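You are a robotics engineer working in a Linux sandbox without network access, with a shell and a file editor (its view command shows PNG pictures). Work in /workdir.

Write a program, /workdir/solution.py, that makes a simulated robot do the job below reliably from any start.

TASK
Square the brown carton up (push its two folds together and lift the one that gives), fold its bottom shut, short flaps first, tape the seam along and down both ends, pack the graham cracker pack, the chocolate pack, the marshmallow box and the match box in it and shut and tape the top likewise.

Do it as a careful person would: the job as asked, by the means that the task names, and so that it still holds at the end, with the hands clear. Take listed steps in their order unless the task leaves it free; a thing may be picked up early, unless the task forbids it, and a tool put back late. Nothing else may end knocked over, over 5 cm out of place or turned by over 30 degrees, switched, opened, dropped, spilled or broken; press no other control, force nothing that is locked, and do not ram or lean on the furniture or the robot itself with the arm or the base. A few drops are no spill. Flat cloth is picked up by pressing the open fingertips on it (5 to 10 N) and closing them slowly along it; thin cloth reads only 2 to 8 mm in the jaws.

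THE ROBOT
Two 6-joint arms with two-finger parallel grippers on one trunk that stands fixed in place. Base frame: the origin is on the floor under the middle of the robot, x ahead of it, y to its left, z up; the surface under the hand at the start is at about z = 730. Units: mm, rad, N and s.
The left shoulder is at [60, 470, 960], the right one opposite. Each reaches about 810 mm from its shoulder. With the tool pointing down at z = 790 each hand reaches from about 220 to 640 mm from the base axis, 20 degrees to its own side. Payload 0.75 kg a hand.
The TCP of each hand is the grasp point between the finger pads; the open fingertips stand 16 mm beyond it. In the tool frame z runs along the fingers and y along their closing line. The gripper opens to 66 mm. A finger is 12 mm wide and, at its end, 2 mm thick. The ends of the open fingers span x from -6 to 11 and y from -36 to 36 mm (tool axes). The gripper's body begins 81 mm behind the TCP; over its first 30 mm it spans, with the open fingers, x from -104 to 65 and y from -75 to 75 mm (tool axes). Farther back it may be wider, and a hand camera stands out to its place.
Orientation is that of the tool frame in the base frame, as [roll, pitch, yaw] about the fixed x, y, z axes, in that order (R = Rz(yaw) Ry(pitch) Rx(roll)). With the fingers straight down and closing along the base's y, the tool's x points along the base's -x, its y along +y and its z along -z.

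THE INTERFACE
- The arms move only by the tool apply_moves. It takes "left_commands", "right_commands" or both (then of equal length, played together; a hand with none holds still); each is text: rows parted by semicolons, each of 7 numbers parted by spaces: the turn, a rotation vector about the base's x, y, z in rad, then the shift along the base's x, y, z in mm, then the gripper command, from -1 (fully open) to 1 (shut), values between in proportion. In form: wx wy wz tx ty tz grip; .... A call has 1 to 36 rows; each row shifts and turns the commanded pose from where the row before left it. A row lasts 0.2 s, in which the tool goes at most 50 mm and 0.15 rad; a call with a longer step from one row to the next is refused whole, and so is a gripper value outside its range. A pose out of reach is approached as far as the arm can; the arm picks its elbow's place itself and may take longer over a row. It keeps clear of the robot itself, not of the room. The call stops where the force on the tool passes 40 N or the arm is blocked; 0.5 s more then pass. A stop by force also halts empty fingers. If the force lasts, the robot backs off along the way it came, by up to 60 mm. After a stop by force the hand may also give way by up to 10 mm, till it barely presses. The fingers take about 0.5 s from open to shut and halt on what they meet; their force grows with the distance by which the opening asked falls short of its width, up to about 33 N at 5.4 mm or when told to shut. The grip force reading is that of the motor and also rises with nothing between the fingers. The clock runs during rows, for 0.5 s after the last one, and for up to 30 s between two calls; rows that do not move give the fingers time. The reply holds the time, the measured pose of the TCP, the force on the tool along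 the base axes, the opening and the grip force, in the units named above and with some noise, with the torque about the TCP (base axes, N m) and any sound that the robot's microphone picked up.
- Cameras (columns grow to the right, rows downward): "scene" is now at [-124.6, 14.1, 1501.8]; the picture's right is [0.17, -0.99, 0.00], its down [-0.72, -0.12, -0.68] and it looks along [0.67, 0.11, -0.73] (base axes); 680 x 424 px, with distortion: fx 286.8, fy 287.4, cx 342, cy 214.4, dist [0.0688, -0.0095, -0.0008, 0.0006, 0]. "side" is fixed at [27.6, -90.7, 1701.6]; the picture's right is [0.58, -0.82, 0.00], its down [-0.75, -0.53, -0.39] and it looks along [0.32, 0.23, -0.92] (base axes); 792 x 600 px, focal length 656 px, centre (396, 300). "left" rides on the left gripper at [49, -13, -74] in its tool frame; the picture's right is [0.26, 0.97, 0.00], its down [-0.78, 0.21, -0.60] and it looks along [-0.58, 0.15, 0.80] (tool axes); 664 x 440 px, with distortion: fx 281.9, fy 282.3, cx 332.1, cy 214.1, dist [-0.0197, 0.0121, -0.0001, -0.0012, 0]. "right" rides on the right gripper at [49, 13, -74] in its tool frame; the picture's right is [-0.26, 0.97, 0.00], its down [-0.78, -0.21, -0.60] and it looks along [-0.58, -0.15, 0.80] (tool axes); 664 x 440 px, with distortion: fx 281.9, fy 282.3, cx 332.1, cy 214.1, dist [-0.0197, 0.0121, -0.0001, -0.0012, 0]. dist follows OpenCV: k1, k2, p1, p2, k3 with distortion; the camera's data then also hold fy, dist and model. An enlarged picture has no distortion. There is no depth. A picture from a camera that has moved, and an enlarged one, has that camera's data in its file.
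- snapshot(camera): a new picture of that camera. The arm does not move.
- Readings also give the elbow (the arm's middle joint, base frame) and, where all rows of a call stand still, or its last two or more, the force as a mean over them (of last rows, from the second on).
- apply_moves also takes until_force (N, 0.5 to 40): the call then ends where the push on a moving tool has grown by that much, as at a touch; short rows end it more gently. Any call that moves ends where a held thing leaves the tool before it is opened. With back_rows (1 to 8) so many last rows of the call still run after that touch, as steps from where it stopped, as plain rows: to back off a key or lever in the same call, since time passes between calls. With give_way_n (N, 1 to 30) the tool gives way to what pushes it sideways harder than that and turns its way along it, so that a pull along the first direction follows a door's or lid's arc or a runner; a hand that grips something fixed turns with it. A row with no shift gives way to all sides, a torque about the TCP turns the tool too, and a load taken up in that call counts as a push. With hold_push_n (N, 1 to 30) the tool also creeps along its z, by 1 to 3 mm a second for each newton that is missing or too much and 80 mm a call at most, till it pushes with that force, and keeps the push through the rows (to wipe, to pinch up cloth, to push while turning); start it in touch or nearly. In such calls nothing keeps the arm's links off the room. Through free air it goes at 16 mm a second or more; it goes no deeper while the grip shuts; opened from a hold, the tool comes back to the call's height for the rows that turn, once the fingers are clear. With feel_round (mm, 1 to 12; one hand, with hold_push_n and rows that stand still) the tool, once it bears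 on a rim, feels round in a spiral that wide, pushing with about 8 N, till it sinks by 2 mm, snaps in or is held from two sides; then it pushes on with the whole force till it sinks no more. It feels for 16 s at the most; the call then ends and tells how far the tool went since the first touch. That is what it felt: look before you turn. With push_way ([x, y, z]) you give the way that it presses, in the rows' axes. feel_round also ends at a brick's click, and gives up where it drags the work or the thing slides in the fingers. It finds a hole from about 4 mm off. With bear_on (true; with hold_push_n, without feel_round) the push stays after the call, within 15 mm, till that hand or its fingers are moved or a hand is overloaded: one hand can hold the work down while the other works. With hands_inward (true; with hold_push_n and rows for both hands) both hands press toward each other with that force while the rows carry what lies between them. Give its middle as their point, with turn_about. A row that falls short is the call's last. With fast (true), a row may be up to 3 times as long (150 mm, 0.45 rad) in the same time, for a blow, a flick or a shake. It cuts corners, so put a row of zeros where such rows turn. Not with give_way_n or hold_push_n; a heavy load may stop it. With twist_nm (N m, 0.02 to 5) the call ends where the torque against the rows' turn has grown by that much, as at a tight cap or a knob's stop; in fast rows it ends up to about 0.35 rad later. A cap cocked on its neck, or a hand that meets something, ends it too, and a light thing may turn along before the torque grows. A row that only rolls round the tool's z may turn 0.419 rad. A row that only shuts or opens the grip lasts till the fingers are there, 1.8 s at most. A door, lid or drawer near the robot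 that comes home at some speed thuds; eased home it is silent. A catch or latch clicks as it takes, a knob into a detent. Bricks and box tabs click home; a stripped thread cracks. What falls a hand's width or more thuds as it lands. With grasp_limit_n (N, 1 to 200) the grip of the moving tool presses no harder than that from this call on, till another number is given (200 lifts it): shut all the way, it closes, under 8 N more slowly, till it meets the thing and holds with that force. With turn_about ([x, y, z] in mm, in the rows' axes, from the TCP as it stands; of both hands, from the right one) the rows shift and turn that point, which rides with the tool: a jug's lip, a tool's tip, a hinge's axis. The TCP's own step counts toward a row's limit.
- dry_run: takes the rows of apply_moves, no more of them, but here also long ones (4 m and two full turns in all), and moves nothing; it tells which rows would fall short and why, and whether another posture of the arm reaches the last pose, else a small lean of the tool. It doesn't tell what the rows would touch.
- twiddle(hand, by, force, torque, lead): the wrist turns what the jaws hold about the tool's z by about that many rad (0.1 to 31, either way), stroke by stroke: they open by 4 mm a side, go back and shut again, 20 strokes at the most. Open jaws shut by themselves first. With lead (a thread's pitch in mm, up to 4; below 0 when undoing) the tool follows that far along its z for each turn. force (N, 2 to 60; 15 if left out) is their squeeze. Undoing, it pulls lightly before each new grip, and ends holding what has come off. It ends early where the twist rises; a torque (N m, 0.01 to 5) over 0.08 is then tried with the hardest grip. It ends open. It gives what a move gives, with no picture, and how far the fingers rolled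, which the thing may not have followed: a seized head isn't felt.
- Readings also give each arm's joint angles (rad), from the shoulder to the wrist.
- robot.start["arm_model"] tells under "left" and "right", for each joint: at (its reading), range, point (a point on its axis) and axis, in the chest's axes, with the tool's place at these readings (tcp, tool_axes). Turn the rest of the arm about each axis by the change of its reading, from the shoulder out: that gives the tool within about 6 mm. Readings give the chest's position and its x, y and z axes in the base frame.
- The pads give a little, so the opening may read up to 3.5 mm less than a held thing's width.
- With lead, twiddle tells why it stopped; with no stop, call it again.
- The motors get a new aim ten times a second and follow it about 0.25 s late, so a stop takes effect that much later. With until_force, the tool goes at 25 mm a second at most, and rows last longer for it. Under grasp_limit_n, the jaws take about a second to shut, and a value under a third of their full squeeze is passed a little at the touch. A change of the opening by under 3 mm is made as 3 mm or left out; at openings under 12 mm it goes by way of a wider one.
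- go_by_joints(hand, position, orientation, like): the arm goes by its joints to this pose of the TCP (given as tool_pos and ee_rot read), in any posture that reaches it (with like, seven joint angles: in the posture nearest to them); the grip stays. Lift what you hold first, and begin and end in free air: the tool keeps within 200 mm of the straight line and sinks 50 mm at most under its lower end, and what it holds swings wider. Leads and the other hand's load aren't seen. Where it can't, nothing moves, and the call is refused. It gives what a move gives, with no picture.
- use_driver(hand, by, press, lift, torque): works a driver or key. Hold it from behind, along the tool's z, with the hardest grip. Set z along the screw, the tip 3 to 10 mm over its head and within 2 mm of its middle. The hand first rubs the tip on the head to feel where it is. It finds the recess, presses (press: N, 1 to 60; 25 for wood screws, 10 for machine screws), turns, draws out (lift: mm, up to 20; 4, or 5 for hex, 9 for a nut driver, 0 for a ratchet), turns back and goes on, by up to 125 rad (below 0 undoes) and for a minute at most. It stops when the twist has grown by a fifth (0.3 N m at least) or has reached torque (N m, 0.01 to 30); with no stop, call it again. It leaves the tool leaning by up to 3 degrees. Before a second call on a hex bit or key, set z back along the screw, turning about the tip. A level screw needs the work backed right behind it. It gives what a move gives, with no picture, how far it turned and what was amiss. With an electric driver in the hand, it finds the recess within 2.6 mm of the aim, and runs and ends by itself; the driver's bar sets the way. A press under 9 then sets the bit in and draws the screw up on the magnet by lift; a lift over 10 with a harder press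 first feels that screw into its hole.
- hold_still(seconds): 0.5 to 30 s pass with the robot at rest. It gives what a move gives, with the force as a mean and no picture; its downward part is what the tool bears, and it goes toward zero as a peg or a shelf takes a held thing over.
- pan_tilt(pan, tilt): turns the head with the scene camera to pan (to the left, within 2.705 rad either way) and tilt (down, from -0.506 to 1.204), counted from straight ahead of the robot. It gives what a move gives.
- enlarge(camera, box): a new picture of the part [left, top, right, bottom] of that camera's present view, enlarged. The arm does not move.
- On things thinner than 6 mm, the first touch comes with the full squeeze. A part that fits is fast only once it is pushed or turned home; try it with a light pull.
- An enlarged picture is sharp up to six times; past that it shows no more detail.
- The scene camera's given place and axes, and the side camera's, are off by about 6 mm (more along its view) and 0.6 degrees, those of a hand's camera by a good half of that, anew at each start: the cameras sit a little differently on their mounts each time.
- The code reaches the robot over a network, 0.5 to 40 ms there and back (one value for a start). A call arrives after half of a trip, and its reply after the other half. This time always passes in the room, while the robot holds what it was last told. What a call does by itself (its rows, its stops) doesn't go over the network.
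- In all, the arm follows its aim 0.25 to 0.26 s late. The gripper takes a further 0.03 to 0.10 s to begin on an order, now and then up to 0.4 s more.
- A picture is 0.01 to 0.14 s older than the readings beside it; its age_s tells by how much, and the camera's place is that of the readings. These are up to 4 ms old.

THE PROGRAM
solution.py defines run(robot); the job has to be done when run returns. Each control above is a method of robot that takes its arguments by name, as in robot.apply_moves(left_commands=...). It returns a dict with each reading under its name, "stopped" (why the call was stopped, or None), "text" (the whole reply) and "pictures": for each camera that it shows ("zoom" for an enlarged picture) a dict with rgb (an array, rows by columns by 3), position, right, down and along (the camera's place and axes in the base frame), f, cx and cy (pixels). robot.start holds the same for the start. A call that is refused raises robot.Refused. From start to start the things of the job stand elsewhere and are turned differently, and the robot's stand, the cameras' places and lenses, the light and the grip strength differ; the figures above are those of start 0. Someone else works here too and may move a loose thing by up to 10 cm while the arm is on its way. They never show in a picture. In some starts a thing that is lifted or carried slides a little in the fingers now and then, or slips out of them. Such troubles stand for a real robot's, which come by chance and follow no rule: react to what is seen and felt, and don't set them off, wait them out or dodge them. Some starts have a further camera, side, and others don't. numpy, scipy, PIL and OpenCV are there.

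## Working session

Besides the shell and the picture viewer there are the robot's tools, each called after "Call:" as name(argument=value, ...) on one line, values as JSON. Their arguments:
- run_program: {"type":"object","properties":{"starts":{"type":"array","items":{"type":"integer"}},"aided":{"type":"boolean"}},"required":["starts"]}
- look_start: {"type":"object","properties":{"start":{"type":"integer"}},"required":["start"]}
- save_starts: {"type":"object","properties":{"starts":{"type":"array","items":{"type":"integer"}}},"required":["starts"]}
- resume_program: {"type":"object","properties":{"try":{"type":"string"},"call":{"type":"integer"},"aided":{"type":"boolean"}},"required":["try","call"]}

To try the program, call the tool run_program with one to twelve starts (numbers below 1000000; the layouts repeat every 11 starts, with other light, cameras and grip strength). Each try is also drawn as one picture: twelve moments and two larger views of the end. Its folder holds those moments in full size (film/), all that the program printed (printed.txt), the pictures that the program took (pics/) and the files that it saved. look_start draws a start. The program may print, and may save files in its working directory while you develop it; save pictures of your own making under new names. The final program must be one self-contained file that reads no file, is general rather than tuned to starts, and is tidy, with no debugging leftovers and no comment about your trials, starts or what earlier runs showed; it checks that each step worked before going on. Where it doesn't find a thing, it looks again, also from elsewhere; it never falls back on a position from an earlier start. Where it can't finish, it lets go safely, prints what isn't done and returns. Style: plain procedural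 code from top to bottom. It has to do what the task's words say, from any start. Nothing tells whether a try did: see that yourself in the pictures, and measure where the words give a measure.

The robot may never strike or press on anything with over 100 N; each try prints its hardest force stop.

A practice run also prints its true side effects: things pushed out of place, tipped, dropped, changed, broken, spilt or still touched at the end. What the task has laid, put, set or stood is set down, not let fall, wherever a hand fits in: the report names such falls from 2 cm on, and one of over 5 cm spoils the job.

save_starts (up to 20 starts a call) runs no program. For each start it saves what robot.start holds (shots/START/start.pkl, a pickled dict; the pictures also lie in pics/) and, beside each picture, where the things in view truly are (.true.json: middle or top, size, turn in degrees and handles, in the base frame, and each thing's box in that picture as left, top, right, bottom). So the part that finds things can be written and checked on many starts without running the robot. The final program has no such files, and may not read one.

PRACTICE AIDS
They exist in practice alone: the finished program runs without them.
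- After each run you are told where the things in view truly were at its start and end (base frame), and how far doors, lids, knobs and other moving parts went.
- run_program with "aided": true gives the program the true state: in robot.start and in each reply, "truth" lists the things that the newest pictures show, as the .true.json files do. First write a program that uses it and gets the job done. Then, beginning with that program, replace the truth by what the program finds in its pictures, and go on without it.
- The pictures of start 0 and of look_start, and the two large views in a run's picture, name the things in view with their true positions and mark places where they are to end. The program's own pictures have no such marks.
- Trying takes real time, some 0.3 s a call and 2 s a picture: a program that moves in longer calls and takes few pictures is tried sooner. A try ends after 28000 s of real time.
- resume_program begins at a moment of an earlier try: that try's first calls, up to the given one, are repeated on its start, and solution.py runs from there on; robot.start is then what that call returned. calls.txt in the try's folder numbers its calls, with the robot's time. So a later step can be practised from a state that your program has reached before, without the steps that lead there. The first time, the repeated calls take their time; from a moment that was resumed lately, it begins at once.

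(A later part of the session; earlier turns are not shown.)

```bash
cd /workdir; cat src/3see.py; cat src/4survey.py
```

```text
# ---------------------------------------------------------------- seeing

# hue from, hue to (degrees, counted on past 360), saturation from, saturation to, least brightness
COLOURS = {'card': (18, 48, 0.25, 0.64, 0.18), 'table': (60, 150, 0.09, 0.31, 0.11), 'paper': (0, 360, 0, 0.2, 0.5),
           'green': (70, 135, 0.35, 1, 0.12), 'purple': (250, 322, 0.25, 1, 0.12), 'pink': (322, 368, 0.18, 0.56, 0.25),
           'yellow': (35, 58, 0.62, 1, 0.2), 'red': (350, 374, 0.58, 1, 0.15), 'roll': (15, 36, 0.68, 1, 0.15),
           'dull table': (60, 170, 0.07, 0.31, 0.11), 'shade': (40, 62, 0.09, 0.5, 0.11), 'inside': (12, 140, 0.3, 1, 0.02),
           'lit': (0, 360, 0, 1, 0)}
# Limits of brightness, against the table's.
LIGHT = {'dull table': (0, 1.33), 'shade': (0, 0.8), 'lit': (0.8, np.inf)}
TABLE_TINT = np.float32([0.894, 1, 0.793])
CORNERS = np.array([[x, y, z] for x in (-0.5, 0.5) for y in (-0.5, 0.5) for z in (-0.5, 0.5)])
MOUNT_SPREAD = {'left': vec(2.5, 2.5, 5, 0.005, 0.005, 0.005), 'right': vec(2.5, 2.5, 5, 0.005, 0.005, 0.005),
                'scene': vec(4, 4, 8, 0.008, 0.008, 0.008)}
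OFFSET_SPREAD = np.radians([0.7, 0.5, 0.5, 2.5, 2, 2.5])
PLAN = np.stack(np.meshgrid(np.arange(150, 860, 2.), np.arange(-720, 560, 2.), [TABLE]), axis=-1)[:, :, 0]

LENGTH, WIDTH, HEIGHT, FLAP, BOARD = 230., 160., 100., 80., 3.5

mount_error = {camera: np.zeros(6) for camera in MOUNT_SPREAD}
balance = {}


def as_view(camera, picture):
    """A picture with its colours balanced on the table, and with what is needed to place its camera."""
    view = dict(picture, camera=camera, place=np.array(picture['position']),
                axes=np.column_stack([picture['right'], picture['down'], picture['along']]))
    rgb = cv2.GaussianBlur(picture['rgb'].astype(np.float32) / 255, (0, 0), 0.8)
    hue, saturation, brightness = cv2.split(cv2.cvtColor(rgb, cv2.COLOR_RGB2HSV))
    table = rgb[(hue > 56) & (hue < 175) & (saturation > 0.08) & (saturation < 0.36) & (brightness > 0.15)]
    if len(table) > 0.05 * hue.size:
        balance[camera] = TABLE_TINT / np.median(table / table[:, 1:2], axis=0), np.median(table[:, 1])
    gain, view['level'] = balance.get(camera, (1, 0.4))
    view['hsv'] = cv2.cvtColor(rgb * gain, cv2.COLOR_RGB2HSV)
    if camera in HANDS:
        p, R = read_pose(camera)
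        view.update(joints=read_joints(camera), place=R.T @ (view['place'] - p), axes=R.T @ view['axes'])
    return view


def eye(view):
    """The calibrated place and axes of the camera that took a view."""
    camera = view['camera']
    error = mount_error[camera]
    place, axes = view['place'] + view['axes'] @ error[:3], view['axes'] @ rotation(error[3:])
    if camera in HANDS:
        p, R = forward(camera, view['joints'] + joint_offset[camera])
        return p + R @ place, R @ axes
    return place, axes


def project(view, points):
    place, axes = eye(view)
    local = (points - place) @ axes
    return local[..., :2] / np.maximum(local[..., 2:], 15) * view['f'] + vec(view['cx'], view['cy'])


def hand_view(hand):
    reply = state['robot'].enlarge(camera=hand, box=state['full'][hand])
    return as_view(hand, reply['pictures']['zoom'])


def scene_view(point, width):
    """An enlarged picture from the head, about `width` mm across at a point."""
    whole = state['scene']
    rows, columns = whole['rgb'].shape[:2]
    half = min(width * whole['f'] / np.linalg.norm(point - whole['place']), columns) / 2 * vec(1, rows / columns)
    middle = np.clip(project(whole, point), half, vec(columns, rows) - half)
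    reply = state['robot'].enlarge(camera='scene', box=[int(v) for v in np.r_[middle - half, middle + half]])
    return as_view('scene', reply['pictures']['zoom'])


def sample(view, kind, points):
    """A picture's colours, as 'rgb' or 'hsv', at points."""
    pixels = np.clip(project(view, points), 0, np.array(view[kind].shape[1::-1]) - 1).astype(int)
    return view[kind][pixels[..., 1], pixels[..., 0]]


def mask(view, *colours):
    hue, saturation, brightness = cv2.split(view['hsv'])
    found = np.zeros(hue.shape, bool)
    for colour in colours:
        first, last, pale, strong, dark = COLOURS[colour]
        dim, bright = vec(*LIGHT.get(colour, (0, np.inf))) * view['level']
        found |= (((hue - first) % 360 <= last - first) & (saturation >= pale) & (saturation <= strong)
                  & (brightness >= max(dark, dim)) & (brightness <= bright))
    return found.astype(np.uint8)


def tidied(cells, least, fill=1):
    """A mask without its specks and gaps."""
    cells = cv2.morphologyEx(cells, cv2.MORPH_OPEN, np.ones((least, least), np.uint8))
    return cv2.morphologyEx(cells, cv2.MORPH_CLOSE, np.ones((fill, fill), np.uint8))


def stretches(view, colours, area):
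    """The patches of these colours that are larger than an area, in pixels."""
    _, labels, stats, _ = cv2.connectedComponentsWithStats(tidied(mask(view, *colours), 5))
    return ((labels > 0) & (stats[:, cv2.CC_STAT_AREA] > area)[labels]).astype(np.uint8)


def grown(cells, by):
    return cv2.dilate(cells, np.ones((1 + 2 * int(by),) * 2, np.uint8))


def rim(view, colours, beyond=('table',), most=250, area=0, within=1):
    """Pixels where the colours beyond a thing end near its own, each with its outward direction."""
    outside = stretches(view, beyond, area)
    near = grown(tidied(mask(view, *colours) & ~outside, 3), 4)
    rows, columns = np.nonzero(within & near & outside & grown(1 - outside, 1))
    keep = slice(None, None, 1 + len(rows) // most)
    rows, columns = rows[keep], columns[keep]
    soft = cv2.GaussianBlur(outside.astype(np.float32), (0, 0), 2)
    outward = np.column_stack([cv2.Sobel(soft, -1, *order)[rows, columns] for order in ((1, 0), (0, 1))])
    outward /= np.linalg.norm(outward, axis=1, keepdims=True) + 1e-9
    return np.column_stack([columns, rows]) + 0.5 - 0.8 * outward, outward


def off_outline(view, parts, pixels):
    """How far pixels lie outside the outline of convex parts, and which way that outline faces there."""
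    distance, facing = np.full(len(pixels), np.inf), np.zeros((len(pixels), 2))
    for flat in project(view, np.asarray(parts)):
        corners = flat[cv2.convexHull(flat.astype(np.float32), returnPoints=False)[:, 0]]
        sides = np.roll(corners, -1, axis=0) - corners
        normals = sides[:, ::-1] * vec(1, -1) / (np.linalg.norm(sides, axis=1, keepdims=True) + 1e-9)
        beyond = pixels @ normals.T - (corners * normals).sum(axis=1)
        nearer = beyond.max(axis=1) < distance
        distance[nearer], facing[nearer] = beyond.max(axis=1)[nearer], normals[beyond.argmax(axis=1)[nearer]]
    return distance, facing


def fit_outlines(rims, shapes, guess, spread, gates=(40, 15, 5, 2.5)):
    """Fit numbers to rims (view, shape's name, pixels, outward); shapes(numbers) gives the parts under each name.

    Returns the numbers, their uncertainty and how many pixels agree."""
    guess, spread = np.asarray(guess, float), np.asarray(spread, float)
    scaled = np.zeros(len(guess))
    for gate in gates:
        parts, kept = shapes(guess + spread * scaled), []
        for view, name, pixels, outward in rims:
            distance, facing = off_outline(view, parts[name], pixels)
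            kept.append((view, name, pixels[(np.abs(distance) < gate) & ((facing * outward).sum(axis=1) > 0.7)]))

        def misses(numbers):
            parts = shapes(guess + spread * numbers)
            distance = np.concatenate([off_outline(view, parts[name], pixels)[0] for view, name, pixels in kept])
            return np.r_[np.sign(distance) * np.sqrt(np.log1p((5 * distance / gate) ** 2)) * gate / 15, numbers]

        solved = least_squares(misses, scaled, diff_step=None, max_nfev=12, ftol=1e-3, method='trf')
        scaled = solved.x
    doubt = spread * np.sqrt(np.diag(np.linalg.inv(solved.jac.T @ solved.jac)))
    shapes(guess + spread * scaled)
    return guess + spread * scaled, doubt, sum(len(pixels) for _, _, pixels in kept)


def placed(parts, pose):
    """Parts given about a point on the table, put at a pose (x, y, yaw in degrees)."""
    return np.asarray(parts) @ turn(Z, pose[2]).T + vec(pose[0], pose[1], TABLE)


def slab(start, end, half):
    """A board that runs from one (x, z) to another, with its inner face there, `half` to either side in y."""
    along = unit(np.subtract(end, start))
    return [[x - along[1] * t, y, z + along[0] * t] for x, z in (start, end) for y in (-half, half) for t in (0, BOARD)]


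def lying(angle):
    """The tube on its side, about its left fold, with the short walls at an angle to the table."""
    left, low, rise = vec(0, BOARD), vec(LENGTH, BOARD), WIDTH * vec(np.cos(np.radians(angle)), np.sin(np.radians(angle)))
    return [slab(low, left, 132.5), slab(left, left + rise, 128.5), slab(left + rise, low + rise, 132.5), slab(low + rise, low, 128.5)]


def block(size, middle=None):
    return CORNERS * size + (size[2] / 2 * Z if middle is None else middle)


def silhouette(view, parts):
    inside = np.zeros(view['rgb'].shape[:2], np.uint8)
    for flat in project(view, np.asarray(parts)):
        cv2.fillConvexPoly(inside, cv2.convexHull(np.clip(flat, -5000, 5000).astype(np.int32)), 1)
    return inside


def share(view, parts, *colours):
    """How much of the parts' picture has one of these colours."""
    inside = silhouette(view, parts)
    return (cv2.medianBlur(mask(view, *colours), 9) & inside).sum() / max(inside.sum(), 1)


def plan_view(view, colour, height):
    """In which cells of the plan a colour is seen, if it lies at a height above the table."""
    pixels = (project(view, PLAN + height * Z) - 0.5).astype(np.float32)
    return cv2.remap(mask(view, colour), pixels[..., 0], pixels[..., 1], cv2.INTER_NEAREST)


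def table_top(view, height=0):
    """The cells of the plan that have the table behind them."""
    cells = tidied(plan_view(view, 'table', height), 11)
    return cv2.fillConvexPoly(cells, cv2.convexHull(cv2.findNonZero(cells)), 1) if cells.any() else cells


def blobs(view, colour, height, fill=9, least=3):
    """Patches of a colour on the table, the largest first, as (middle, long and short side, yaw of the long side)."""
    cells = tidied(tidied(plan_view(view, colour, height) & table_top(view, height), 3, fill), least)
    found = []
    for contour in sorted(cv2.findContours(cells, cv2.RETR_EXTERNAL, cv2.CHAIN_APPROX_SIMPLE)[0], key=cv2.contourArea)[::-1]:
        middle, sides, yaw = cv2.minAreaRect(contour)
        found.append((PLAN[0, 0, :2] + 2 * vec(*middle), 2 * max(sides), 2 * min(sides), yaw + 90 * (sides[1] > sides[0])))
    return found


def calibrate(views, flat):
    """Find the joints' offsets and the cameras' mounts from views of the flat carton; returns its pose."""
    def shapes(numbers):
        for k, hand in enumerate(HANDS):
            joint_offset[hand] = numbers[3 + 6 * k:9 + 6 * k]
        for k, camera in enumerate(MOUNT_SPREAD):
            mount_error[camera] = numbers[15 + 6 * k:21 + 6 * k]
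        return {'flat': placed(lying(2), numbers)}

    rims = []
    for view in views:
        pixels, outward = rim(view, ('card',), most=5000)
        near = np.nonzero(np.abs(off_outline(view, placed(lying(2), flat), pixels)[0]) < 70)[0]
        rims.append((view, 'flat', pixels[near[::1 + len(near) // 140]], outward[near[::1 + len(near) // 140]]))
    spread = np.r_[15, 15, 2, OFFSET_SPREAD, OFFSET_SPREAD, np.concatenate(list(MOUNT_SPREAD.values()))]
    return fit_outlines(rims, shapes, np.r_[flat, np.zeros(30)], spread, gates=(60, 30, 15, 8, 4, 2.5))


# ---------------------------------------------------------------- taking stock

PARKED = {'left': (vec(260, 520, 1050), DOWN), 'right': (vec(260, -520, 1050), DOWN)}
LENS = {'left': vec(49, -13, -74), 'right': vec(49, 13, -74)}
GAZE = {'left': vec(-0.40, 0.10, 0.91), 'right': vec(-0.40, -0.10, 0.91)}
SIDE = {'left': 1, 'right': -1}
PACK_SQUEEZE, FULL_SQUEEZE = 8, 200


def parked(hand):
    return np.linalg.norm(aim(hand)[0] - PARKED[hand][0]) < 15


def park(*hands):
    for hand in hands:
        if not parked(hand):
            travel(hand, PARKED[hand])


def withdraw():
    """Let go, and take both hands up and away."""
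    jaws(66, 66, grasp_limit_n=FULL_SQUEEZE)
    for hand in HANDS:
        p, R = aim(hand)
        ways = ({hand: [(p + way, R)]} for way in (70 * Z, 70 * unit(Z - R[:, 2]), -70 * R[:, 2], 20 * Z))
        if not parked(hand):
            play(next(filter(None, (plan(way, 12) for way in ways)), {hand: [state[hand]['q']]}))
    park(*HANDS)


def insist(step, *arguments):
    """Do a step that begins with a new look; after trouble, get clear and begin it anew."""
    for _ in range(3):
        try:
            return step(*arguments)
        except Trouble as trouble:
            note('   TROUBLE', repr(trouble), where(trouble)); dlook(w=900, tag='trouble')
            print('Trying again, as %s.' % trouble)
            withdraw()
    return step(*arguments)


def viewpoint(hand, place, target, roll):
    """The fingertip pose that puts a hand's camera at a place, with a target in the free part of its picture."""
    R = frame(target - place, Y) @ turn(Z, roll) @ frame(GAZE[hand], Y).T
    return place + R @ (TIP * Z - LENS[hand]), R


def view_from(hand, places, target):
    """Take a parked hand's camera to one of these places for a picture of a target; None if it gets to none."""
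    poses = [viewpoint(hand, place, target, roll) for place in places for roll in range(0, 360, 30)]
    poses = [pose for pose in poses if ease(hand, pose) > 0 and clear(hand, [posture(hand, pose)])]
    if not poses:
        return None
    travel(hand, max(poses, key=lambda pose: min(ease(hand, pose), 0.25)))
    view = hand_view(hand)
    park(hand)
    return view


def looks(point, width):
    """Views of a place, as they are asked for: from the head, close and wide, then from the hands that are free."""
    yield scene_view(point, width)
    yield scene_view(point, 1.5 * width)
    for hand in sorted(filter(parked, HANDS), key=lambda hand: -SIDE[hand] * point[1]):
        view = view_from(hand, [vec(x, point[1] + SIDE[hand] * y, 1100) for x in (380, 300) for y in (60, 160)], point)
        if view:
            yield view


def find_flat():
    """The flat carton's pose: the middle of its left fold, and the yaw of the way to the right one."""
    for view in looks(vec(400, -60, TABLE), 900):
        for middle, long, short, yaw in blobs(view, 'card', 8, fill=7, least=19):
            if 340 < long < 440 and 170 < short < 310:
                yaw = yaw % 180 - 180
                guess = np.r_[middle - 195 * (turn(Z, yaw) @ X)[:2], yaw]
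                pose, _, count = fit_outlines([(view, 0, *rim(view, ('card',)))], lambda pose: [placed(lying(2), pose)], guess, (20, 20, 5))
                if count > 50:
                    return pose, view
    raise Trouble('the flat carton is not in sight')


def survey():
    """Look at the flat carton from many postures, to learn where the hands and the cameras truly are."""
    jaws(66, 66)
    park(*HANDS)
    state['robot'].pan_tilt(pan=-0.04, tilt=0.9)
    state['scene'] = as_view('scene', state['robot'].snapshot(camera='scene')['pictures']['scene'])
    for _ in range(3):
        flat, overview = find_flat()
        middle, views = placed(195 * X, flat), [overview]
        for hand in HANDS:
            places = [vec(x, SIDE[hand] * y, z) for x, y, z in ((250, 0, 1020), (300, 170, 1040), (460, 120, 1060), (390, -40, 1080))]
            poses = [viewpoint(hand, place, middle, roll) for place in places for roll in range(0, 360, 45)]
            options = [q for q in (posture(hand, pose) for pose in poses) if q is not None and clear(hand, [q])]
            chosen = options[:1]
            while len(chosen) < 10:
                chosen.append(max(options, key=lambda q: min(np.abs((q - c) * vec(2, 2, 2, 2, 2, 1)).sum() for c in chosen)))
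            while chosen:
                chosen.sort(key=lambda q: -np.abs(q - state[hand]['q']).max())
                way = blend(state[hand]['q'], chosen.pop())
                if clear(hand, way) and play({hand: way}):
                    views.append(hand_view(hand))
            park(hand)
        if np.abs(find_flat()[0] - flat).max() < 6:
            break
    numbers, doubt, count = calibrate(views, flat)
    note('calibrated', len(views), count, 'flat', numbers[:3], 'offsets', np.degrees(numbers[3:15]), 'scene', numbers[27:30], np.degrees(numbers[30:]))
    for hand in HANDS:
        state[hand]['q'] = state[hand]['q'] + joint_offset[hand]
    need(count > 40 * len(views), 'the cameras do not agree about the carton')
    state['edge'] = np.median(PLAN[0, table_top(overview)[np.abs(PLAN[:, 0, 1] + 60) < 200].argmax(axis=1), 0])
    note('edge', state['edge'])
```

```bash
cd /workdir; cat src/6square.py; cat src/7flaps.py
```

```text
# ---------------------------------------------------------------- squaring the carton up

BENCH = vec(385, 55, -90)


def edgewise(toward, lean):
    """Tool orientation that leans on the fingers' edge, the tips ahead and the camera on top."""
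    return frame(leaning(toward, lean), np.cross(toward, Z))


def find_tube(guess):
    """The lying tube's pose and the angle of its short walls, which are near a guess."""
    view = scene_view(placed(vec(140, 0, 60), guess), 750)
    rims = [(view, 0, *rim(view, ('card',), ('table', 'paper')))]
    fits = [fit_outlines(rims, lambda numbers: [placed(lying(numbers[3]), numbers)], guess + vec(0, 0, 0, more), (20, 20, 5, 15))
            for more in (0, -25, 15)]
    numbers, doubt, count = max(fits, key=lambda fit: fit[2])
    note('   tube', numbers, doubt, count, len(rims[0][2]), 'true', true_tube())
    need(count > 45 and doubt.max() < 4, 'the carton is not where it was')
    return numbers


def drag():
    """Slide the flat carton under two fingertips to where both hands can work on it."""
    for _ in range(7):
        flat = find_flat()[0]
        note('   flat', flat, true_tube())
        if np.all(np.abs(flat - BENCH) < (16, 16, 4.5)):
            return flat
        for lean in (10, 14, 18, 22):
            tips = [{hand: (placed(vec(along, 0, 10), flat + (BENCH - flat) * part), edgewise(-SIDE[hand] * Y, lean))
                     for hand, along in zip(HANDS, (35, 325))} for part in np.linspace(0, 1, 6)]
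            if all(posture(hand, (p - 12 * SIDE[hand] * Y, R)) is not None for pair in tips for hand, (p, R) in pair.items()):
                break
        jaws(0, 0)
        for hand in HANDS:
            travel(hand, raised(tips[0][hand], 70))
        move(**{hand: raised(tips[0][hand], 8) for hand in HANDS}, step=15)
        need(creep({hand: -Z for hand in HANDS}, 30, give=6), 'the fingers do not find the carton')
        rep('   on it')
        deeper = {hand: np.clip((35 - np.linalg.norm(force(hand))) / 2.5, 0, 4) for hand in HANDS}
        depth = {hand: (aim(hand)[0] - tips[0][hand][0])[2] - deeper[hand] for hand in HANDS}
        move(**{hand: [raised(pair[hand], depth[hand]) for pair in tips] for hand in HANDS}, step=10)
        move(**{hand: (aim(hand)[0] + np.clip(lag(hand), -8, 8) * vec(1, 1, 0), aim(hand)[1]) for hand in HANDS}, step=4)
        rep('   dragged')
        move(**{hand: raised(tips[-1][hand], 70) for hand in HANDS}, step=10)
        park(*HANDS)
    raise Trouble('the flat carton does not follow the fingers')


def squeeze_open(flat, height):
    """Push the folds together, the right one at a height, and lift that one. Returns the path of its hand if it gave."""
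    across = turn(Z, flat[2]) @ X
    stop, fold = placed(-21 * X, flat), placed((LENGTH + WIDTH + 16) * X, flat)
    hook = frame(leaning(-across, 25), -across)
    outer = -33 * hook[:, 1]
    ready = {'left': (stop + 10 * Z, edgewise(across, 18)), 'right': (fold - outer + 10 * Z, hook)}
    jaws(0, 66)
    for hand in HANDS:
        travel(hand, raised(ready[hand], 90))
    move(**ready, step=20)
    settle(*HANDS)
    need(creep({hand: -Z for hand in HANDS}, 26), 'the fingers do not find the table')
    rep('   table')
    table = tip('right')[2]
    go('right', ((fold - outer) * vec(1, 1, 0) + (table + height) * Z, hook), step=5)
    settle('right', within=0.5)
    need(creep({'right': -across}, 62, step=2.5), 'the fingers do not find the folds')
    rep('   folds')
    stop, hinge, span = aim('left')[0], tip('right') - WIDTH * across - 5.6 * Z, np.linalg.norm(tip('right') + outer - tip('left'))
    note('   height', tip('right')[2] - table, 'span', span)

    def lifted(angle, push):
        return hinge + (WIDTH - push) * (np.cos(np.radians(angle)) * across + np.sin(np.radians(angle)) * Z), hook

    def backing(push, lean=18):
        return stop + push * across + (lean - 18) * 0.2 * Z, edgewise(across, lean)

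    gave = move(left=[backing(8), backing(14), backing(14), backing(11)],
                right=[lifted(3, 11), lifted(7, 18), lifted(14, 18), lifted(24, 14)], step=3)
    rep('   24'); note('   span', np.linalg.norm(tip('right') + outer - tip('left')) - span)
    if gave and np.linalg.norm(tip('right') + outer - tip('left')) < span - 4:
        return lifted, backing
    move(left=backing(-6), right=lifted(1, -8), step=8)
    return None


def square():
    """Open the flat carton, and bend it past square for long enough that it rests square."""
    for height in (10, 8.5, 11.5, 7, 10):
        flat = drag()
        paths = squeeze_open(flat, height)
        if paths:
            break
        move(**{hand: raised(aim(hand), 90) for hand in HANDS})
        park(*HANDS)
    need(paths, 'the folds do not give')
    lifted, backing = paths
    move(left=[backing(6, 26), backing(5, 35)], right=[lifted(32, 12), lifted(45, 11)], step=8)
    go('right', [lifted(angle, push) for angle, push in ((55, 11), (65, 12), (75, 14), (84, 16), (90, 17))], step=8)
    rep('   90')
    go('left', [raised(backing(-6, 35), 8), raised(backing(-30, 30), 70), raised(backing(-170, 18), 220)], step=15)
    go('right', [lifted(angle, push) for angle, push in ((98, 17), (106, 15), (114, 12), (122, 9), (130, 7), (137, 6))], step=8)
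    rep('   135')
    state['robot'].hold_still(seconds=10)
    shift('right', 130 * Z, step=25)
    park(*HANDS)
    *pose, angle = find_tube(np.r_[flat, 90])
    need(angle > 70, 'the carton does not stay square')
    state['box'] = np.r_[placed((LENGTH + WIDTH * np.cos(np.radians(angle))) / 2 * X, pose)[:2], pose[2]]


def is_standing():
    """Get clear, and see whether the tube stands on its flaps or lies on its side."""
    park(*HANDS)
    upended, (x, y, yaw) = see_carton([np.array(lying(90)) - LENGTH / 2 * X, standing(UPENDED, 0, 0)], 90)
    state['box'] = vec(x, y, yaw % 180 - 180)
    state.pop('bulk', None)
    if upended:
        stands(box=vec(x, y, (yaw + 120) % 180 - 120), rim=UPENDED, short=0, long=0)
    return upended


def stand_up():
    """Pinch the upper bottom flap, and set the tube down on its top flaps."""
    if is_standing():
        return
    middle, pinch = placed((WIDTH / 2 + 3) * Z, state['box']), vec(0, -95, WIDTH / 2 + 2)
    facing, final = state['box'][2], FLAP_STATION[2] - 180
    goal = placed(0 * Z, FLAP_STATION)
    aside = goal - 45 * Y

    def hanging(place, yaw, pitch, clearance):
        attitude = turn(Z, yaw) @ turn(X, -pitch)
        centre = np.array(place)
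        centre[2] = TABLE + 132 * np.sin(np.radians(pitch)) + 82 * np.cos(np.radians(pitch)) + clearance
        return centre + attitude @ pinch, attitude @ frame(Y, -Z)

    inward, R = turn(Z, facing) @ Y, hanging(middle, facing, 25, 0)[1]
    on_flap = middle + turn(Z, facing) @ pinch
    jaws(right=56)
    travel('right', (on_flap - 65 * inward + 100 * Z, R))
    go('right', [(on_flap - 65 * inward + 8 * Z, R), (on_flap, R)], step=15)
    settle('right')
    state['right']['gap'] = 0
    go('right', (on_flap + 45 * inward - 45 * R[:, 2], R), step=6)
    jaws(right=0)
    need(gap('right') > 0.5, 'the fingers missed the flap')
    go('right', hanging(middle, facing, 25, 30), step=12)
    parts = np.linspace(0, 1, 7)[1:]
    tipping = [hanging(middle + (aside - middle) * part ** 0.5, facing + (-135 - facing) * part ** 2, 25 + 65 * part, 32) for part in parts]
    turning = [hanging(aside + (goal - aside) * part ** 2, -135 + (final + 135) * part, 90, 32 - 8 * part) for part in parts]
    need(go('right', tipping + turning, step=20), 'the carton slipped')
    go('right', hanging(goal, final, 90, 0), step=6)
    rep('   stood', 'right')
    jaws(right=40)
    shift('right', 75 * Z)
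    stands(box=FLAP_STATION, rim=UPENDED, short=0, long=0)
    need(is_standing(), 'the carton does not stand')


# ---------------------------------------------------------------- folding the flaps

# Height of the upper long flaps' creases above the table; the short flaps' lie a little lower.
UPENDED, UPRIGHT, STEP = 182., 103., 4.
# Poses of the standing carton: its middle, and the yaw of its seam.
FLAP_STATION = vec(372, -45, -45)
TAPE_STATION = {UPENDED: vec(365, -120, -12), UPRIGHT: vec(400, -115, -12)}


def standing(rim_height, short, long):
    """The standing carton, with its upper flaps bent inward by these angles."""
    parts = [block(vec(LENGTH + 2 * BOARD, WIDTH + 2 * BOARD, rim_height - 6))]
    for yaw, angle in ((0, short), (180, short), (-90, long), (90, long)):
        reach, half, crease = (WIDTH / 2, LENGTH / 2 - 2, rim_height - 2) if yaw % 180 else (LENGTH / 2, WIDTH / 2 - 3, rim_height - 6)
        end = (-reach + FLAP * np.sin(np.radians(angle)), crease + FLAP * np.cos(np.radians(angle)))
        parts.append(np.array(slab((-reach, crease), end, half)) @ turn(Z, yaw).T)
    return parts


def stands(**news):
    """Note the standing carton's pose (box), its rim's height, or how far its short or long flaps are bent inward."""
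    state.update(news)
    flare = FLAP * np.sin(np.radians(max(0, -state['long'])))
    size = vec(LENGTH / 2 + 5, WIDTH / 2 + 5 + flare, state['rim'] + 5 + FLAP * (state['long'] < 80))
    state['bulk'] = placed(0 * Z, state['box']), box_axes()[0], size


def fit_carton(view, shapes, yaws=(0,)):
    """Which of these shapes the carton has in a view, and its pose; None if none of them fits."""
    rims = [(view, 0, *rim(view, ('card',), ('table', 'paper'), most=500))]
    fits = [(*fit_outlines(rims, lambda pose: [placed(parts, pose)], state['box'] + yaw * Z, (20, 20, 8), (gate, 25, 10, 5, 3)), k)
            for k, parts in enumerate(shapes) for yaw in yaws for gate in (30, 110)]
    pose, doubt, count, shape = max(fits, key=lambda fit: fit[2])
    empty = share(view, placed(shapes[shape], pose), 'table')
    note('   box', view['camera'], pose, doubt, [fit[2] for fit in fits], len(rims[0][2]), round(100 * empty), 'true', true_box())
    return (shape, pose) if count > 60 and empty < 0.1 and doubt.max() < 3 else None


def see_carton(shapes, height):
    """Look for the carton, first as it last stood, then turned any way."""
    for view in looks(placed(height * Z, state['box']), 680):
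        found = fit_carton(view, shapes)
        if not found or np.abs(found[1] - state['box']).max() > 15:
            found = fit_carton(view, shapes, range(-60, 91, 30))
        if found:
            return found
    raise Trouble('the carton is not in sight')


def box_parts():
    return standing(state['rim'], state['short'], state['long'])


def find_box():
    """Look where the carton stands now."""
    stands(box=see_carton([box_parts()], state['rim'] - 20)[1])


def expect_box():
    """With the hands at the ready, see that nobody has moved the carton meanwhile."""
    found = fit_carton(scene_view(on_box(0, 0, -20), 680), [box_parts()])
    need(not found or np.abs(found[1] - state['box']).max() < 15, 'the carton has been moved')


def on_box(x, y, z):
    """A point given along the seam, to its left and above the rim."""
    return placed(vec(x, y, state['rim'] + z), state['box'])


def box_axes():
    return turn(Z, state['box'][2]) @ X, turn(Z, state['box'][2]) @ Y


def pushing(toward, lean):
    """Tool orientation that leans on the fingers' edge, the tips ahead and the camera below."""
    return edgewise(unit(toward), lean) @ turn(Z, 180)


def on_flap(crease, inward, angle, radius, off, R):
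    """The pose of shut fingers that touch the outer face of a flap, bent inward by an angle."""
    along = np.sin(np.radians(angle)) * inward + np.cos(np.radians(angle)) * Z
    outer = np.sin(np.radians(angle)) * Z - np.cos(np.radians(angle)) * inward
    return crease + radius * along + (2 + off + 5.5 * abs(R[:, 0] @ outer) + 2 * abs(R[:, 1] @ outer)) * outer, R


def fold_short():
    """Bend both short flaps far into the carton, for long enough that they rest level."""
    seam, _ = box_axes()

    def at(angle, radius=55, lean=48, off=0):
        return {hand: on_flap(on_box(-113 * SIDE[hand], 0, -STEP), SIDE[hand] * seam, angle, radius, off, pushing(SIDE[hand] * seam, lean))
                for hand in HANDS}

    jaws(0, 0)
    for hand in HANDS:
        travel(hand, at(0, off=30)[hand])
    expect_box()
    move(**at(0, off=20), step=15)
    settle(*HANDS)
    move(**together([at(angle) for angle in (0, 15, 30, 45)] + [at(60, 45, 32)]
                    + [at(angle, 42, 32 if angle < 140 else 25) for angle in range(75, 166, 15)]), step=8)
    rep('   bent')
    state['robot'].hold_still(seconds=12)
    move(**together([at(angle, 42, 32) for angle in range(140, 50, -20)]), step=10)
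    move(**{hand: raised(aim(hand), 90) for hand in HANDS})
    stands(short=87)
    park(*HANDS)


def bring_box(goal):
    """Take the carton by its right long flap to a pose, unless it stands there."""
    for _ in range(4):
        find_box()
        start, lift = state['box'], 25 if state['rim'] == UPENDED else 2
        if np.all(np.abs(start - goal) < (9, 9, 5)):
            return
        bent = turn(X, -state['long'])
        R = bent @ turn(Y, -0.55 * state['long']) @ DOWN

        def at(part, radius=48, height=0):
            pose = start + (goal - start) * part
            return placed(vec(0, -WIDTH / 2 - BOARD / 2, state['rim'] + height) + radius * bent @ Z, pose), turn(Z, pose[2]) @ R

        jaws(right=56)
        travel('right', at(0, 115))
        go('right', at(0), step=15)
        settle('right')
        jaws(right=0)
        rep('   pinched', 'right')
        need(gap('right') > 0.5, 'the fingers missed the flap')
        go('right', [at(part, height=lift) for part in np.linspace(0, 1, 4)], step=12)
        go('right', at(1), step=6)
        settle('right', within=2)
        jaws(right=40)
        go('right', at(1, 125), step=15)
        stands(box=goal)
        park('right')
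    raise Trouble('the carton does not stay where it is put')


def holding_down(along, height, aside=0, lean=42, skew=40):
    """The pose of the open left hand across the seam, at a height above the shut flaps."""
    return on_box(along, aside, 6.5 + height), pushing(turn(Z, -skew) @ box_axes()[0], lean)


def fold_long():
    """Fold both long flaps, and leave the left hand holding them down."""
    seam, side = box_axes()
    attitude = {'left': pushing(0.3 * seam - side, 48), 'right': pushing(side - 0.2 * seam, 48)}

    def at(angle, off=-6, radius=62):
        return {hand: on_flap(on_box(15, 81.5 * SIDE[hand], 0), -SIDE[hand] * side, angle, radius, off, attitude[hand]) for hand in HANDS}

    first = state['long'] - 20
    jaws(0, 0)
    for hand in HANDS:
        travel(hand, raised(at(first, 5, 105)[hand], 40))
    expect_box()
    move(**together([at(first, 5, 105), at(first, 5)]), step=15)
    settle(*HANDS)
    move(**together([at(angle) for angle in np.linspace(first, 30, 8)[1:]]), step=8)
    rep('   30')
    need(all(np.linalg.norm(lag(hand)) < 16 for hand in HANDS), 'the long flaps jam')
    move(**together([at(angle) for angle in (45, 60, 75, 90)]), step=8)
    rep('   90')
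    state['robot'].hold_still(seconds=10)
    stands(long=52)
    go('left', [at(angle, 0)['left'] for angle in (80, 60, 40)], step=15)
    state['left']['gap'] = 66
    go('left', holding_down(-45, 75, 25))
    go('left', [holding_down(-45, height, aside) for height, aside in ((45, 14), (22, 6), (0, 0), (-20, 0))], step=8)
    p, R = aim('right')
    go('right', [(p + 25 * Z, R), (p + 70 * Z - 70 * side, R)], step=15)
    stands(long=90, tacked=False)
    park('right')
    rep('   held', 'left'); dlook(on_box(0, 0, 0), 500, 'held')


def fold_flaps():
    station = TAPE_STATION[state['rim']]
    if state['long'] <= 0:
        bring_box(FLAP_STATION)
        fold_short()
        bring_box(np.r_[np.clip(state['edge'] + 100, station[0], 400), station[1:]])
    else:
        find_box()
    fold_long()
```

```bash
cd /workdir; cat src/8atape.py src/8bturn.py src/8cpack.py
```

```text
# ---------------------------------------------------------------- taping

END = LENGTH / 2 + BOARD
WRIST_UNDER = vec(0, 0, 0, -1.8, -0.8, -2.5)


def gun_attitude(yaw, pitch, roll=90):
    return turn(Z, yaw) @ turn(Y, pitch) @ turn(X, roll)


def wielding(roller, attitude):
    """The right hand's pose that puts the gun's roller at a place."""
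    place, R = state['held']
    return roller + attitude @ (place - ROLLER), attitude @ R


def rolling(along, height, pitch, aside=0):
    """The right hand's pose with the roller at a place along the seam, and at a height above the shut flaps."""
    return wielding(on_box(along, aside, 2 + height), gun_attitude(state['box'][2], pitch))


def beside():
    return rolling(END + 25, UPENDED - state['rim'], 80, -170)


def on_nose(pose):
    """Poses that roll the gun up from lying at a pose till it stands on its roller, and lift it."""
    poses = []
    for part in np.linspace(0, 1, 11):
        attitude = gun_attitude(pose[2] - (pose[2] + 5) * part, 55 * part, 90 * part)
        height = ROLLER[2] * abs(attitude[2, 2]) + 12 * np.hypot(*attitude[2, :2])
        poses.append(wielding(placed(np.r_[ROLLER[:2], height], pose), attitude))
    return poses + [wielding(vec(520, -350, 800), gun_attitude(-8, 60))]


def take_gun():
    try:
        return take('right', GUN, find_gun(), WORK_GRIP, 22, FULL_SQUEEZE, WRIST_UNDER)
    except Trouble:
        if not parked('right'):
            let_go('right')
            park('right')
        raise


def lift_gun(pose):
    note('   gun', pose, tr('tape gun'))
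    need(go('right', on_nose(pose), step=15) and swing('right', beside()), 'the tape gun slipped')
    go('right', rolling(END + 15, max(40, UPENDED - state['rim']), 80, -80), step=20)


def lay_gun():
    p, R = aim('right')
    roller = p + R @ state['held'][1].T @ (ROLLER - state['held'][0])
    poses = on_nose(GUN_DOCK)[::-1]
    if gap('right') > 15:
        if roller[1] > -320:
            go('right', [raised((p, R), max(0, on_box(0, 0, 25)[2] - roller[2])), beside()])
        swing('right', poses[0], vec(0, 0, 0, -2, -0.8, 0.8))
        go('right', poses[1:], step=15)
    let_go('right')
    park('right')


def sight_gun():
    """Hold the gun over the far end, and see how far it has swung in the fingers and where the carton stands."""
    go('right', rolling(END + 5, 40, 80), step=12)
    settle('right', within=2)
    p, R = tip_pose('right')
    view = scene_view(p - 110 * Z, 400)
    band = np.array([[[x, -40, z] for x in range(30, 130, 5)] for z in (-3, 0, 9, 13, 45, 49, 58, 61)], float)

    def match(grip):
        hue, saturation, _ = sample(view, 'hsv', p + (band - grip[0]) @ grip[1] @ R.T).T
        rows = (saturation * (np.abs(hue - 30) < 15)).mean(axis=0)
        return rows[2:6].mean() - rows[[0, 1, 6, 7]].mean()

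    grips = [(WORK_GRIP[0], turn(Y, swung) @ WORK_GRIP[1]) for swung in np.arange(-12, 12.1, 0.25)]
    scores = np.convolve([match(grip) for grip in grips], np.ones(7) / 7, 'same')
    note('   swung', np.argmax(scores) / 4 - 12, 'score', round(100 * scores.max()))
    need(scores.max() > 0.15 and gap('right') > 15, 'the tape gun is not in the hand as it should be')
    state['held'] = grips[np.argmax(scores)]
    find_box()
    gunlog('sighted', False)


def hold_box(along):
    """Press the carton down with the left hand, behind or before its middle."""
    lean, skew = (42, 40) if along < 0 else (55, 80)
    travel('left', holding_down(along, 70, 0, lean, skew))
    go('left', holding_down(along, 5, 0, lean, skew))
    go('left', holding_down(along, -22, 0, lean, skew), step=6)
    rep('   holding', 'left')


def release_box():
    if not parked('left'):
        shift('left', 70 * Z)
        park('left')


def press_roller(poses, twist):
    """Go through poses till the tape is heard to take or the gun bears a twist; returns the number of the last one."""
    def torque():
        return np.array(state['reading']['right_ft_torque']) @ box_axes()[1]

    free, rips = torque(), state['rips']
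    for k, pose in enumerate(poses):
        need(go('right', pose, step=4), 'the tape gun ran into something')
        if state['rips'] > rips or abs(torque() - free) > twist:
            break
    gunlog('press %d' % k, False)
    return k


def tape_far_end(more):
    go('right', [rolling(END + 24, 25, 85), rolling(END + 22, -52, 85)], step=8)
    settle('right', within=2)
    depth = 4 * press_roller([rolling(END - 4 * k, -52, 85) for k in range(11)], 0.8) + 4 + more
    go('right', [rolling(END - depth, height, 85) for height in (-52, -4)], step=4)
    gunlog('up')
    go('right', [rolling(END + 20, -8, 85), rolling(END + 20, 25, 85)], step=8)


def tape_top(more):
    def at(along, height):
        return rolling(along, height, 72.5 + along / 15)

    rips = state['rips']
    go('right', at(END - 22, 26), step=8)
    settle('right', within=1.5)
    need(creep({'right': -Z}, 36, give=6, step=3), 'the roller does not find the carton')
    height = 26 + (aim('right')[0] - at(END - 22, 26)[0])[2] - 3 - more
    gunlog('down %.0f' % height, False)
    go('right', [at(END - 13, height), at(END - 75, height)], step=4)
    gunlog('top')
    state['tacked'] |= state['rips'] > rips
    need(state['tacked'], 'the tape does not take on the flaps')
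    release_box()
    find_box()
    go('right', at(-END - 3, height + 2), step=4)
    gunlog('top')
    go('right', at(-END - 3, 25), step=8)


def tape_near_end(more):
    pitch, onward = (22, 6) if state['rim'] == UPENDED else (26, 3)

    def at(depth, height):
        return rolling(-END - 12 + depth, height + 0.9 * depth, pitch)

    go('right', [rolling(-END - 30, 25, 45), rolling(-END - 30, 0, pitch)], step=8)
    hold_box(30)
    go('right', rolling(-END - 22, -10, pitch), step=4)
    settle('right', within=2)
    depth = 3 * press_roller([at(3 * k, -10) for k in range(10)], 0.7) + onward + more
    go('right', [at(depth, -10), at(depth, -50)], step=4)
    gunlog('down')
    go('right', [rolling(-END - 30, -45, pitch + 3), rolling(-END - 30, 0, 35)], step=6)
    go('right', [rolling(-END - 30, 60, 45), rolling(-END - 30, 60, 60, -120)], step=12)


def bare(view, places):
    """Whether there is a stretch without tape among places on the seam, given along it and above the shut flaps."""
    points = np.array([[[on_box(along, middle + aside, 2 + height) for aside in range(-9, 10, 2)] for along, height in places]
                       for middle in (-45, 0, 45)])
    right, seam, left = np.log(10 + np.median(sample(view, 'rgb', points), axis=2))
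    contrast = np.min([np.linalg.norm(seam - card, axis=1) for card in (left, right, (left + right) / 2)], axis=0)
    note('   tape', np.round(100 * contrast).astype(int))
    return bool(np.any(np.convolve(contrast < 0.05, np.ones(3), 'valid') == 3))


def untaped():
    """Which of the far end, the top and the near end still lack tape."""
    find_box()
    view = scene_view(on_box(-20, 0, 0), 450)
    top = bare(view, [(along, 0) for along in np.arange(-END + 5, END - 4, 4)])
    near = bare(view, [(-END, -depth) for depth in range(6, 48, 4)])
    view = view_from('right', [on_box(END + 100, aside, 110) for aside in (-80, -110, -140)], on_box(END, 0, -30))
    need(view, 'the far end cannot be seen')
    return bare(view, [(END, -depth) for depth in range(6, 48, 4)]), top, near


def lay_strip(more):
    """Run the gun up the far end, along the seam and down the near end, pressing by `more` mm further than usual."""
    pose = take_gun()
    state['held'] = WORK_GRIP
    try:
        lift_gun(pose)
        go('left', holding_down(-45, -22), step=6)
        sight_gun()
        tape_far_end(more)
        sight_gun()
        tape_top(more)
        tape_near_end(more)
        release_box()
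    finally:
        lay_gun()


def tape_seam():
    for more in (0, 2, 4, 6, 3, 6):
        try:
            if state['tacked']:
                release_box()
                find_box()
                hold_box(-45)
            lay_strip(more)
            need(not any(untaped()), 'a part of the seam is bare')
            return
        except Trouble as trouble:
            note('   TROUBLE', repr(trouble), where(trouble)); dlook(w=900, tag='trouble')
            print('Taping again, as %s.' % trouble)
    raise Trouble('the tape does not take all along the seam')


# ---------------------------------------------------------------- turning the carton over

ON_END_STATION, UPRIGHT_STATION = vec(375, -15, 0), vec(375, -35, -5)
FLARE = -56.


def on_end():
    """Get clear, and see whether the carton stands on one end, with its mouth toward the robot."""
    park(*HANDS)
    parts = standing(UPRIGHT, 0, 0)
    tipped, pose = see_carton([parts, [np.asarray(part) @ turn(Y, -90).T + vec(90, 0, END) for part in parts]], 110)
    stands(box=pose)
    if tipped:
        state['bulk'] = *state['bulk'][:2], vec(95, WIDTH / 2 + 5, 2 * END)
    return tipped


def tip_over():
    """Clamp the long walls near one end between the backs of the shut fingers, and lift: the carton swings onto the other end."""
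    if on_end():
        return
    start = np.r_[placed(-75 * X, state['box'])[:2], state['box'][2]]

    def clamping(part, half, clearance=0):
        pose, angle = start + (ON_END_STATION + 30 * X - start) * part, np.pi / 2 * part
        side = turn(Z, pose[2]) @ Y
        back = turn(side, 82 * part - 42) @ Z
        height = (UPENDED - 58) * np.cos(angle) + (END + 75) * np.sin(angle) + clearance
        return {hand: (placed(vec(0, SIDE[hand] * half, height), pose), frame(-back - 0.445 * SIDE[hand] * side, -side)) for hand in HANDS}

    def excess():
        return (lag('right') - lag('left')) @ unit(aim('left')[0] - aim('right')[0]) - 14

    jaws(0, 0)
    for hand in HANDS:
        travel(hand, clamping(0, 130)[hand])
    expect_box()
    move(**clamping(0, 98), step=15)
    settle(*HANDS)
    half = 94
    while excess() < 0:
        half -= 2
        need(half > 66 and move(**clamping(0, half), step=4), 'the hands do not get hold of the carton')
    for part in np.linspace(0, 1, 7)[1:]:
        move(**clamping(part, half, 16), step=12)
        note('   part', part, half, excess())
        need(excess() > -10, 'the carton slipped from the hands')
        half += np.clip(excess(), -6, 6) / 2
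    move(**clamping(1, half, -4), step=4)
    move(**together([clamping(1, 105), clamping(1, 135)]), step=8)
    stands(box=ON_END_STATION)
    state['bulk'] = *state['bulk'][:2], vec(95, WIDTH / 2 + 5, 2 * END)
    need(on_end(), 'the carton did not tip over')


def set_upright():
    """Pinch the right long flap of the carton on end, and lift: the carton swings onto its bottom."""
    if not on_end():
        return
    start = np.r_[placed(-60 * X, state['box'])[:2], state['box'][2]]

    def pinching(part, clearance=0, off=0):
        pose, angle = start + (UPRIGHT_STATION + 25 * X - start) * part, np.pi / 2 * part
        R = turn(Z, pose[2]) @ turn(Y, 90 * part - 68) @ DOWN
        height = (END + 25) * np.cos(angle) + 153 * np.sin(angle) + clearance
        return placed(vec(0, -WIDTH / 2 - BOARD / 2, height), pose) - off * R[:, 2], R

    jaws(right=56)
    travel('right', pinching(0, off=65))
    go('right', pinching(0), step=15)
    settle('right')
    jaws(right=0)
    rep('   pinched', 'right')
    need(gap('right') > 0.5, 'the fingers missed the flap')
    go('right', [pinching(part, 25) for part in np.linspace(0, 1, 5)[1:]], step=12)
    go('right', pinching(1), step=6)
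    rep('   upright', 'right')
    jaws(right=40)
    go('right', pinching(1, off=70), step=15)
    stands(box=UPRIGHT_STATION)
    need(not on_end(), 'the carton did not come upright')


def turn_over():
    insist(tip_over)
    insist(set_upright)
    stands(rim=UPRIGHT, short=0, long=0)


def flare():
    """Bend both long flaps outward for good, to make room for the hand."""
    bring_box(PACKING_STATION)

    def at(angle, radius=55):
        reach, rise = radius * np.sin(np.radians(angle)), radius * np.cos(np.radians(angle))
        return {hand: (on_box(0, SIDE[hand] * (WIDTH / 2 + 33 + reach), rise), turn(Z, state['box'][2]) @ DOWN) for hand in HANDS}

    jaws(66, 66)
    for hand in HANDS:
        travel(hand, raised(at(-25)[hand], 60))
    expect_box()
    move(**at(-25), step=15)
    settle(*HANDS)
    move(**together([at(angle) for angle in (0, 15, 30, 45, 60, 75, 92)]), step=8)
    rep('   flared')
    state['robot'].hold_still(seconds=10)
    move(**together([at(angle) for angle in (75, 60, 45, 30)]), step=10)
    move(**{hand: raised(aim(hand), 70) for hand in HANDS})
    stands(long=FLARE)
    park(*HANDS)


# ---------------------------------------------------------------- packing

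# Each pack's place along the seam and the height of its bed. They lie across the seam: the low ones at the ends,
# where the short flaps dip, and the tall ones stacked between.
STOWAGE = {'chocolate pack': (-70, 7), 'match box': (70, 7), 'graham cracker pack': (0, 4), 'marshmallow box': (0, 44)}


def way_in(name, pose, grip, about_face):
    """The left hand's poses from a pack on the table to its place; at the ends the hand leans away from the wall."""
    along, bed = STOWAGE[name]
    lean = -20 * np.sign(along)
    attitude = turn(Z, state['box'][2]) @ turn(Y, lean) @ turn(Z, about_face)
    R = attitude @ grip[1]
    aside = 5 * np.sign(R[:, 0] @ box_axes()[1])
    rest = bed + 4 + PACKS[name][1][1] / 2 * abs(np.sin(np.radians(lean))) - state['rim']
    return [gripping(pose, grip, 175)] + [
        (on_box(along, y, z) + attitude @ grip[0], R) for y, z in ((190, 72), (50, 66), (aside, 15), (aside, rest))]


def stow(name):
    size = PACKS[name][1]
    pose = fetch(name)
    bring_box(PACKING_STATION)
    options = []
    for grip in packing_grips(pose, size):
        for about_face in (90, -90):
            start = posture('left', gripping(pose, grip))
            planned = plan({'left': way_in(name, pose, grip, about_face)}, 30, {'left': start})
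            if planned:
                options.append((abs(planned['left'][-1][5] - start[5]), grip, about_face))
    need(options, 'there is no way into the carton for the ' + name)
    _, grip, about_face = min(options, key=lambda option: option[0])
    pose = take('left', pack_model(name), pose, grip, size[1], PACK_SQUEEZE)
    note('   pose', pose, tr(name), about_face, grip[1][0, 0])
    carry(name, pose, grip, gripping(pose, grip, 175), 20)
    found = fit_carton(scene_view(on_box(0, 0, -20), 680), [box_parts()])
    if found and np.abs(found[1] - state['box']).max() > 5:
        stands(box=found[1])
    *over, mouth, rest = way_in(name, pose, grip, about_face)
    for way, step in ((over + [mouth], 20), (raised(rest, 15), 12), (rest, 5)):
        carry(name, pose, grip, way, step)
        settle('left')
        hand_view('left') if step == 20 else 0
    rep('   down', 'left')
    jaws(left=66, grasp_limit_n=FULL_SQUEEZE)
    go('left', raised(rest, 30), step=5)
    go('left', raised(rest, 65), step=12); hand_view('left')
    go('left', [mouth, over[-1]], step=20)
    park('left')
    note('   lies', tr(name))


def centre(name):
    """See that the top pack lies midway between the short flaps, which have to pass it."""
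    colour, size = PACKS[name]
    bed = STOWAGE[name][1] * Z
    model = [((colour,), ('inside',), [block(size) + bed])]
    for _ in range(4):
        find_box()
        goal, seam = state['box'] + 90 * Z, box_axes()[0]
        seen = next((pose for pose in (locate(model, view, goal) for view in looks(on_box(0, 0, -20), 680)) if pose is not None), None)
        need(seen is not None, 'the %s is not on the stack' % name)
        note('   off', seen - goal, tr(name))
        if np.abs((placed(block(size), seen) - on_box(0, 0, 0)) @ seam).max() < size[1] / 2 + 6:
            return
        grip = max(((place + bed, R) for place, R in pack_grips(seen, size)), key=lambda grip: ease('left', gripping(seen, grip)))
        pose = take('left', model, seen, grip, size[1], PACK_SQUEEZE)
        go('left', [gripping(pose, grip, 5), gripping(pose + goal - seen, grip, 5), gripping(pose + goal - seen, grip, 2)], step=4)
        settle('left')
        let_go('left')
        park('left')
    raise Trouble('the %s does not stay in the middle' % name)


def pack():
    insist(flare)
    for name in STOWAGE:
        insist(stow, name)
    insist(centre, name)
```

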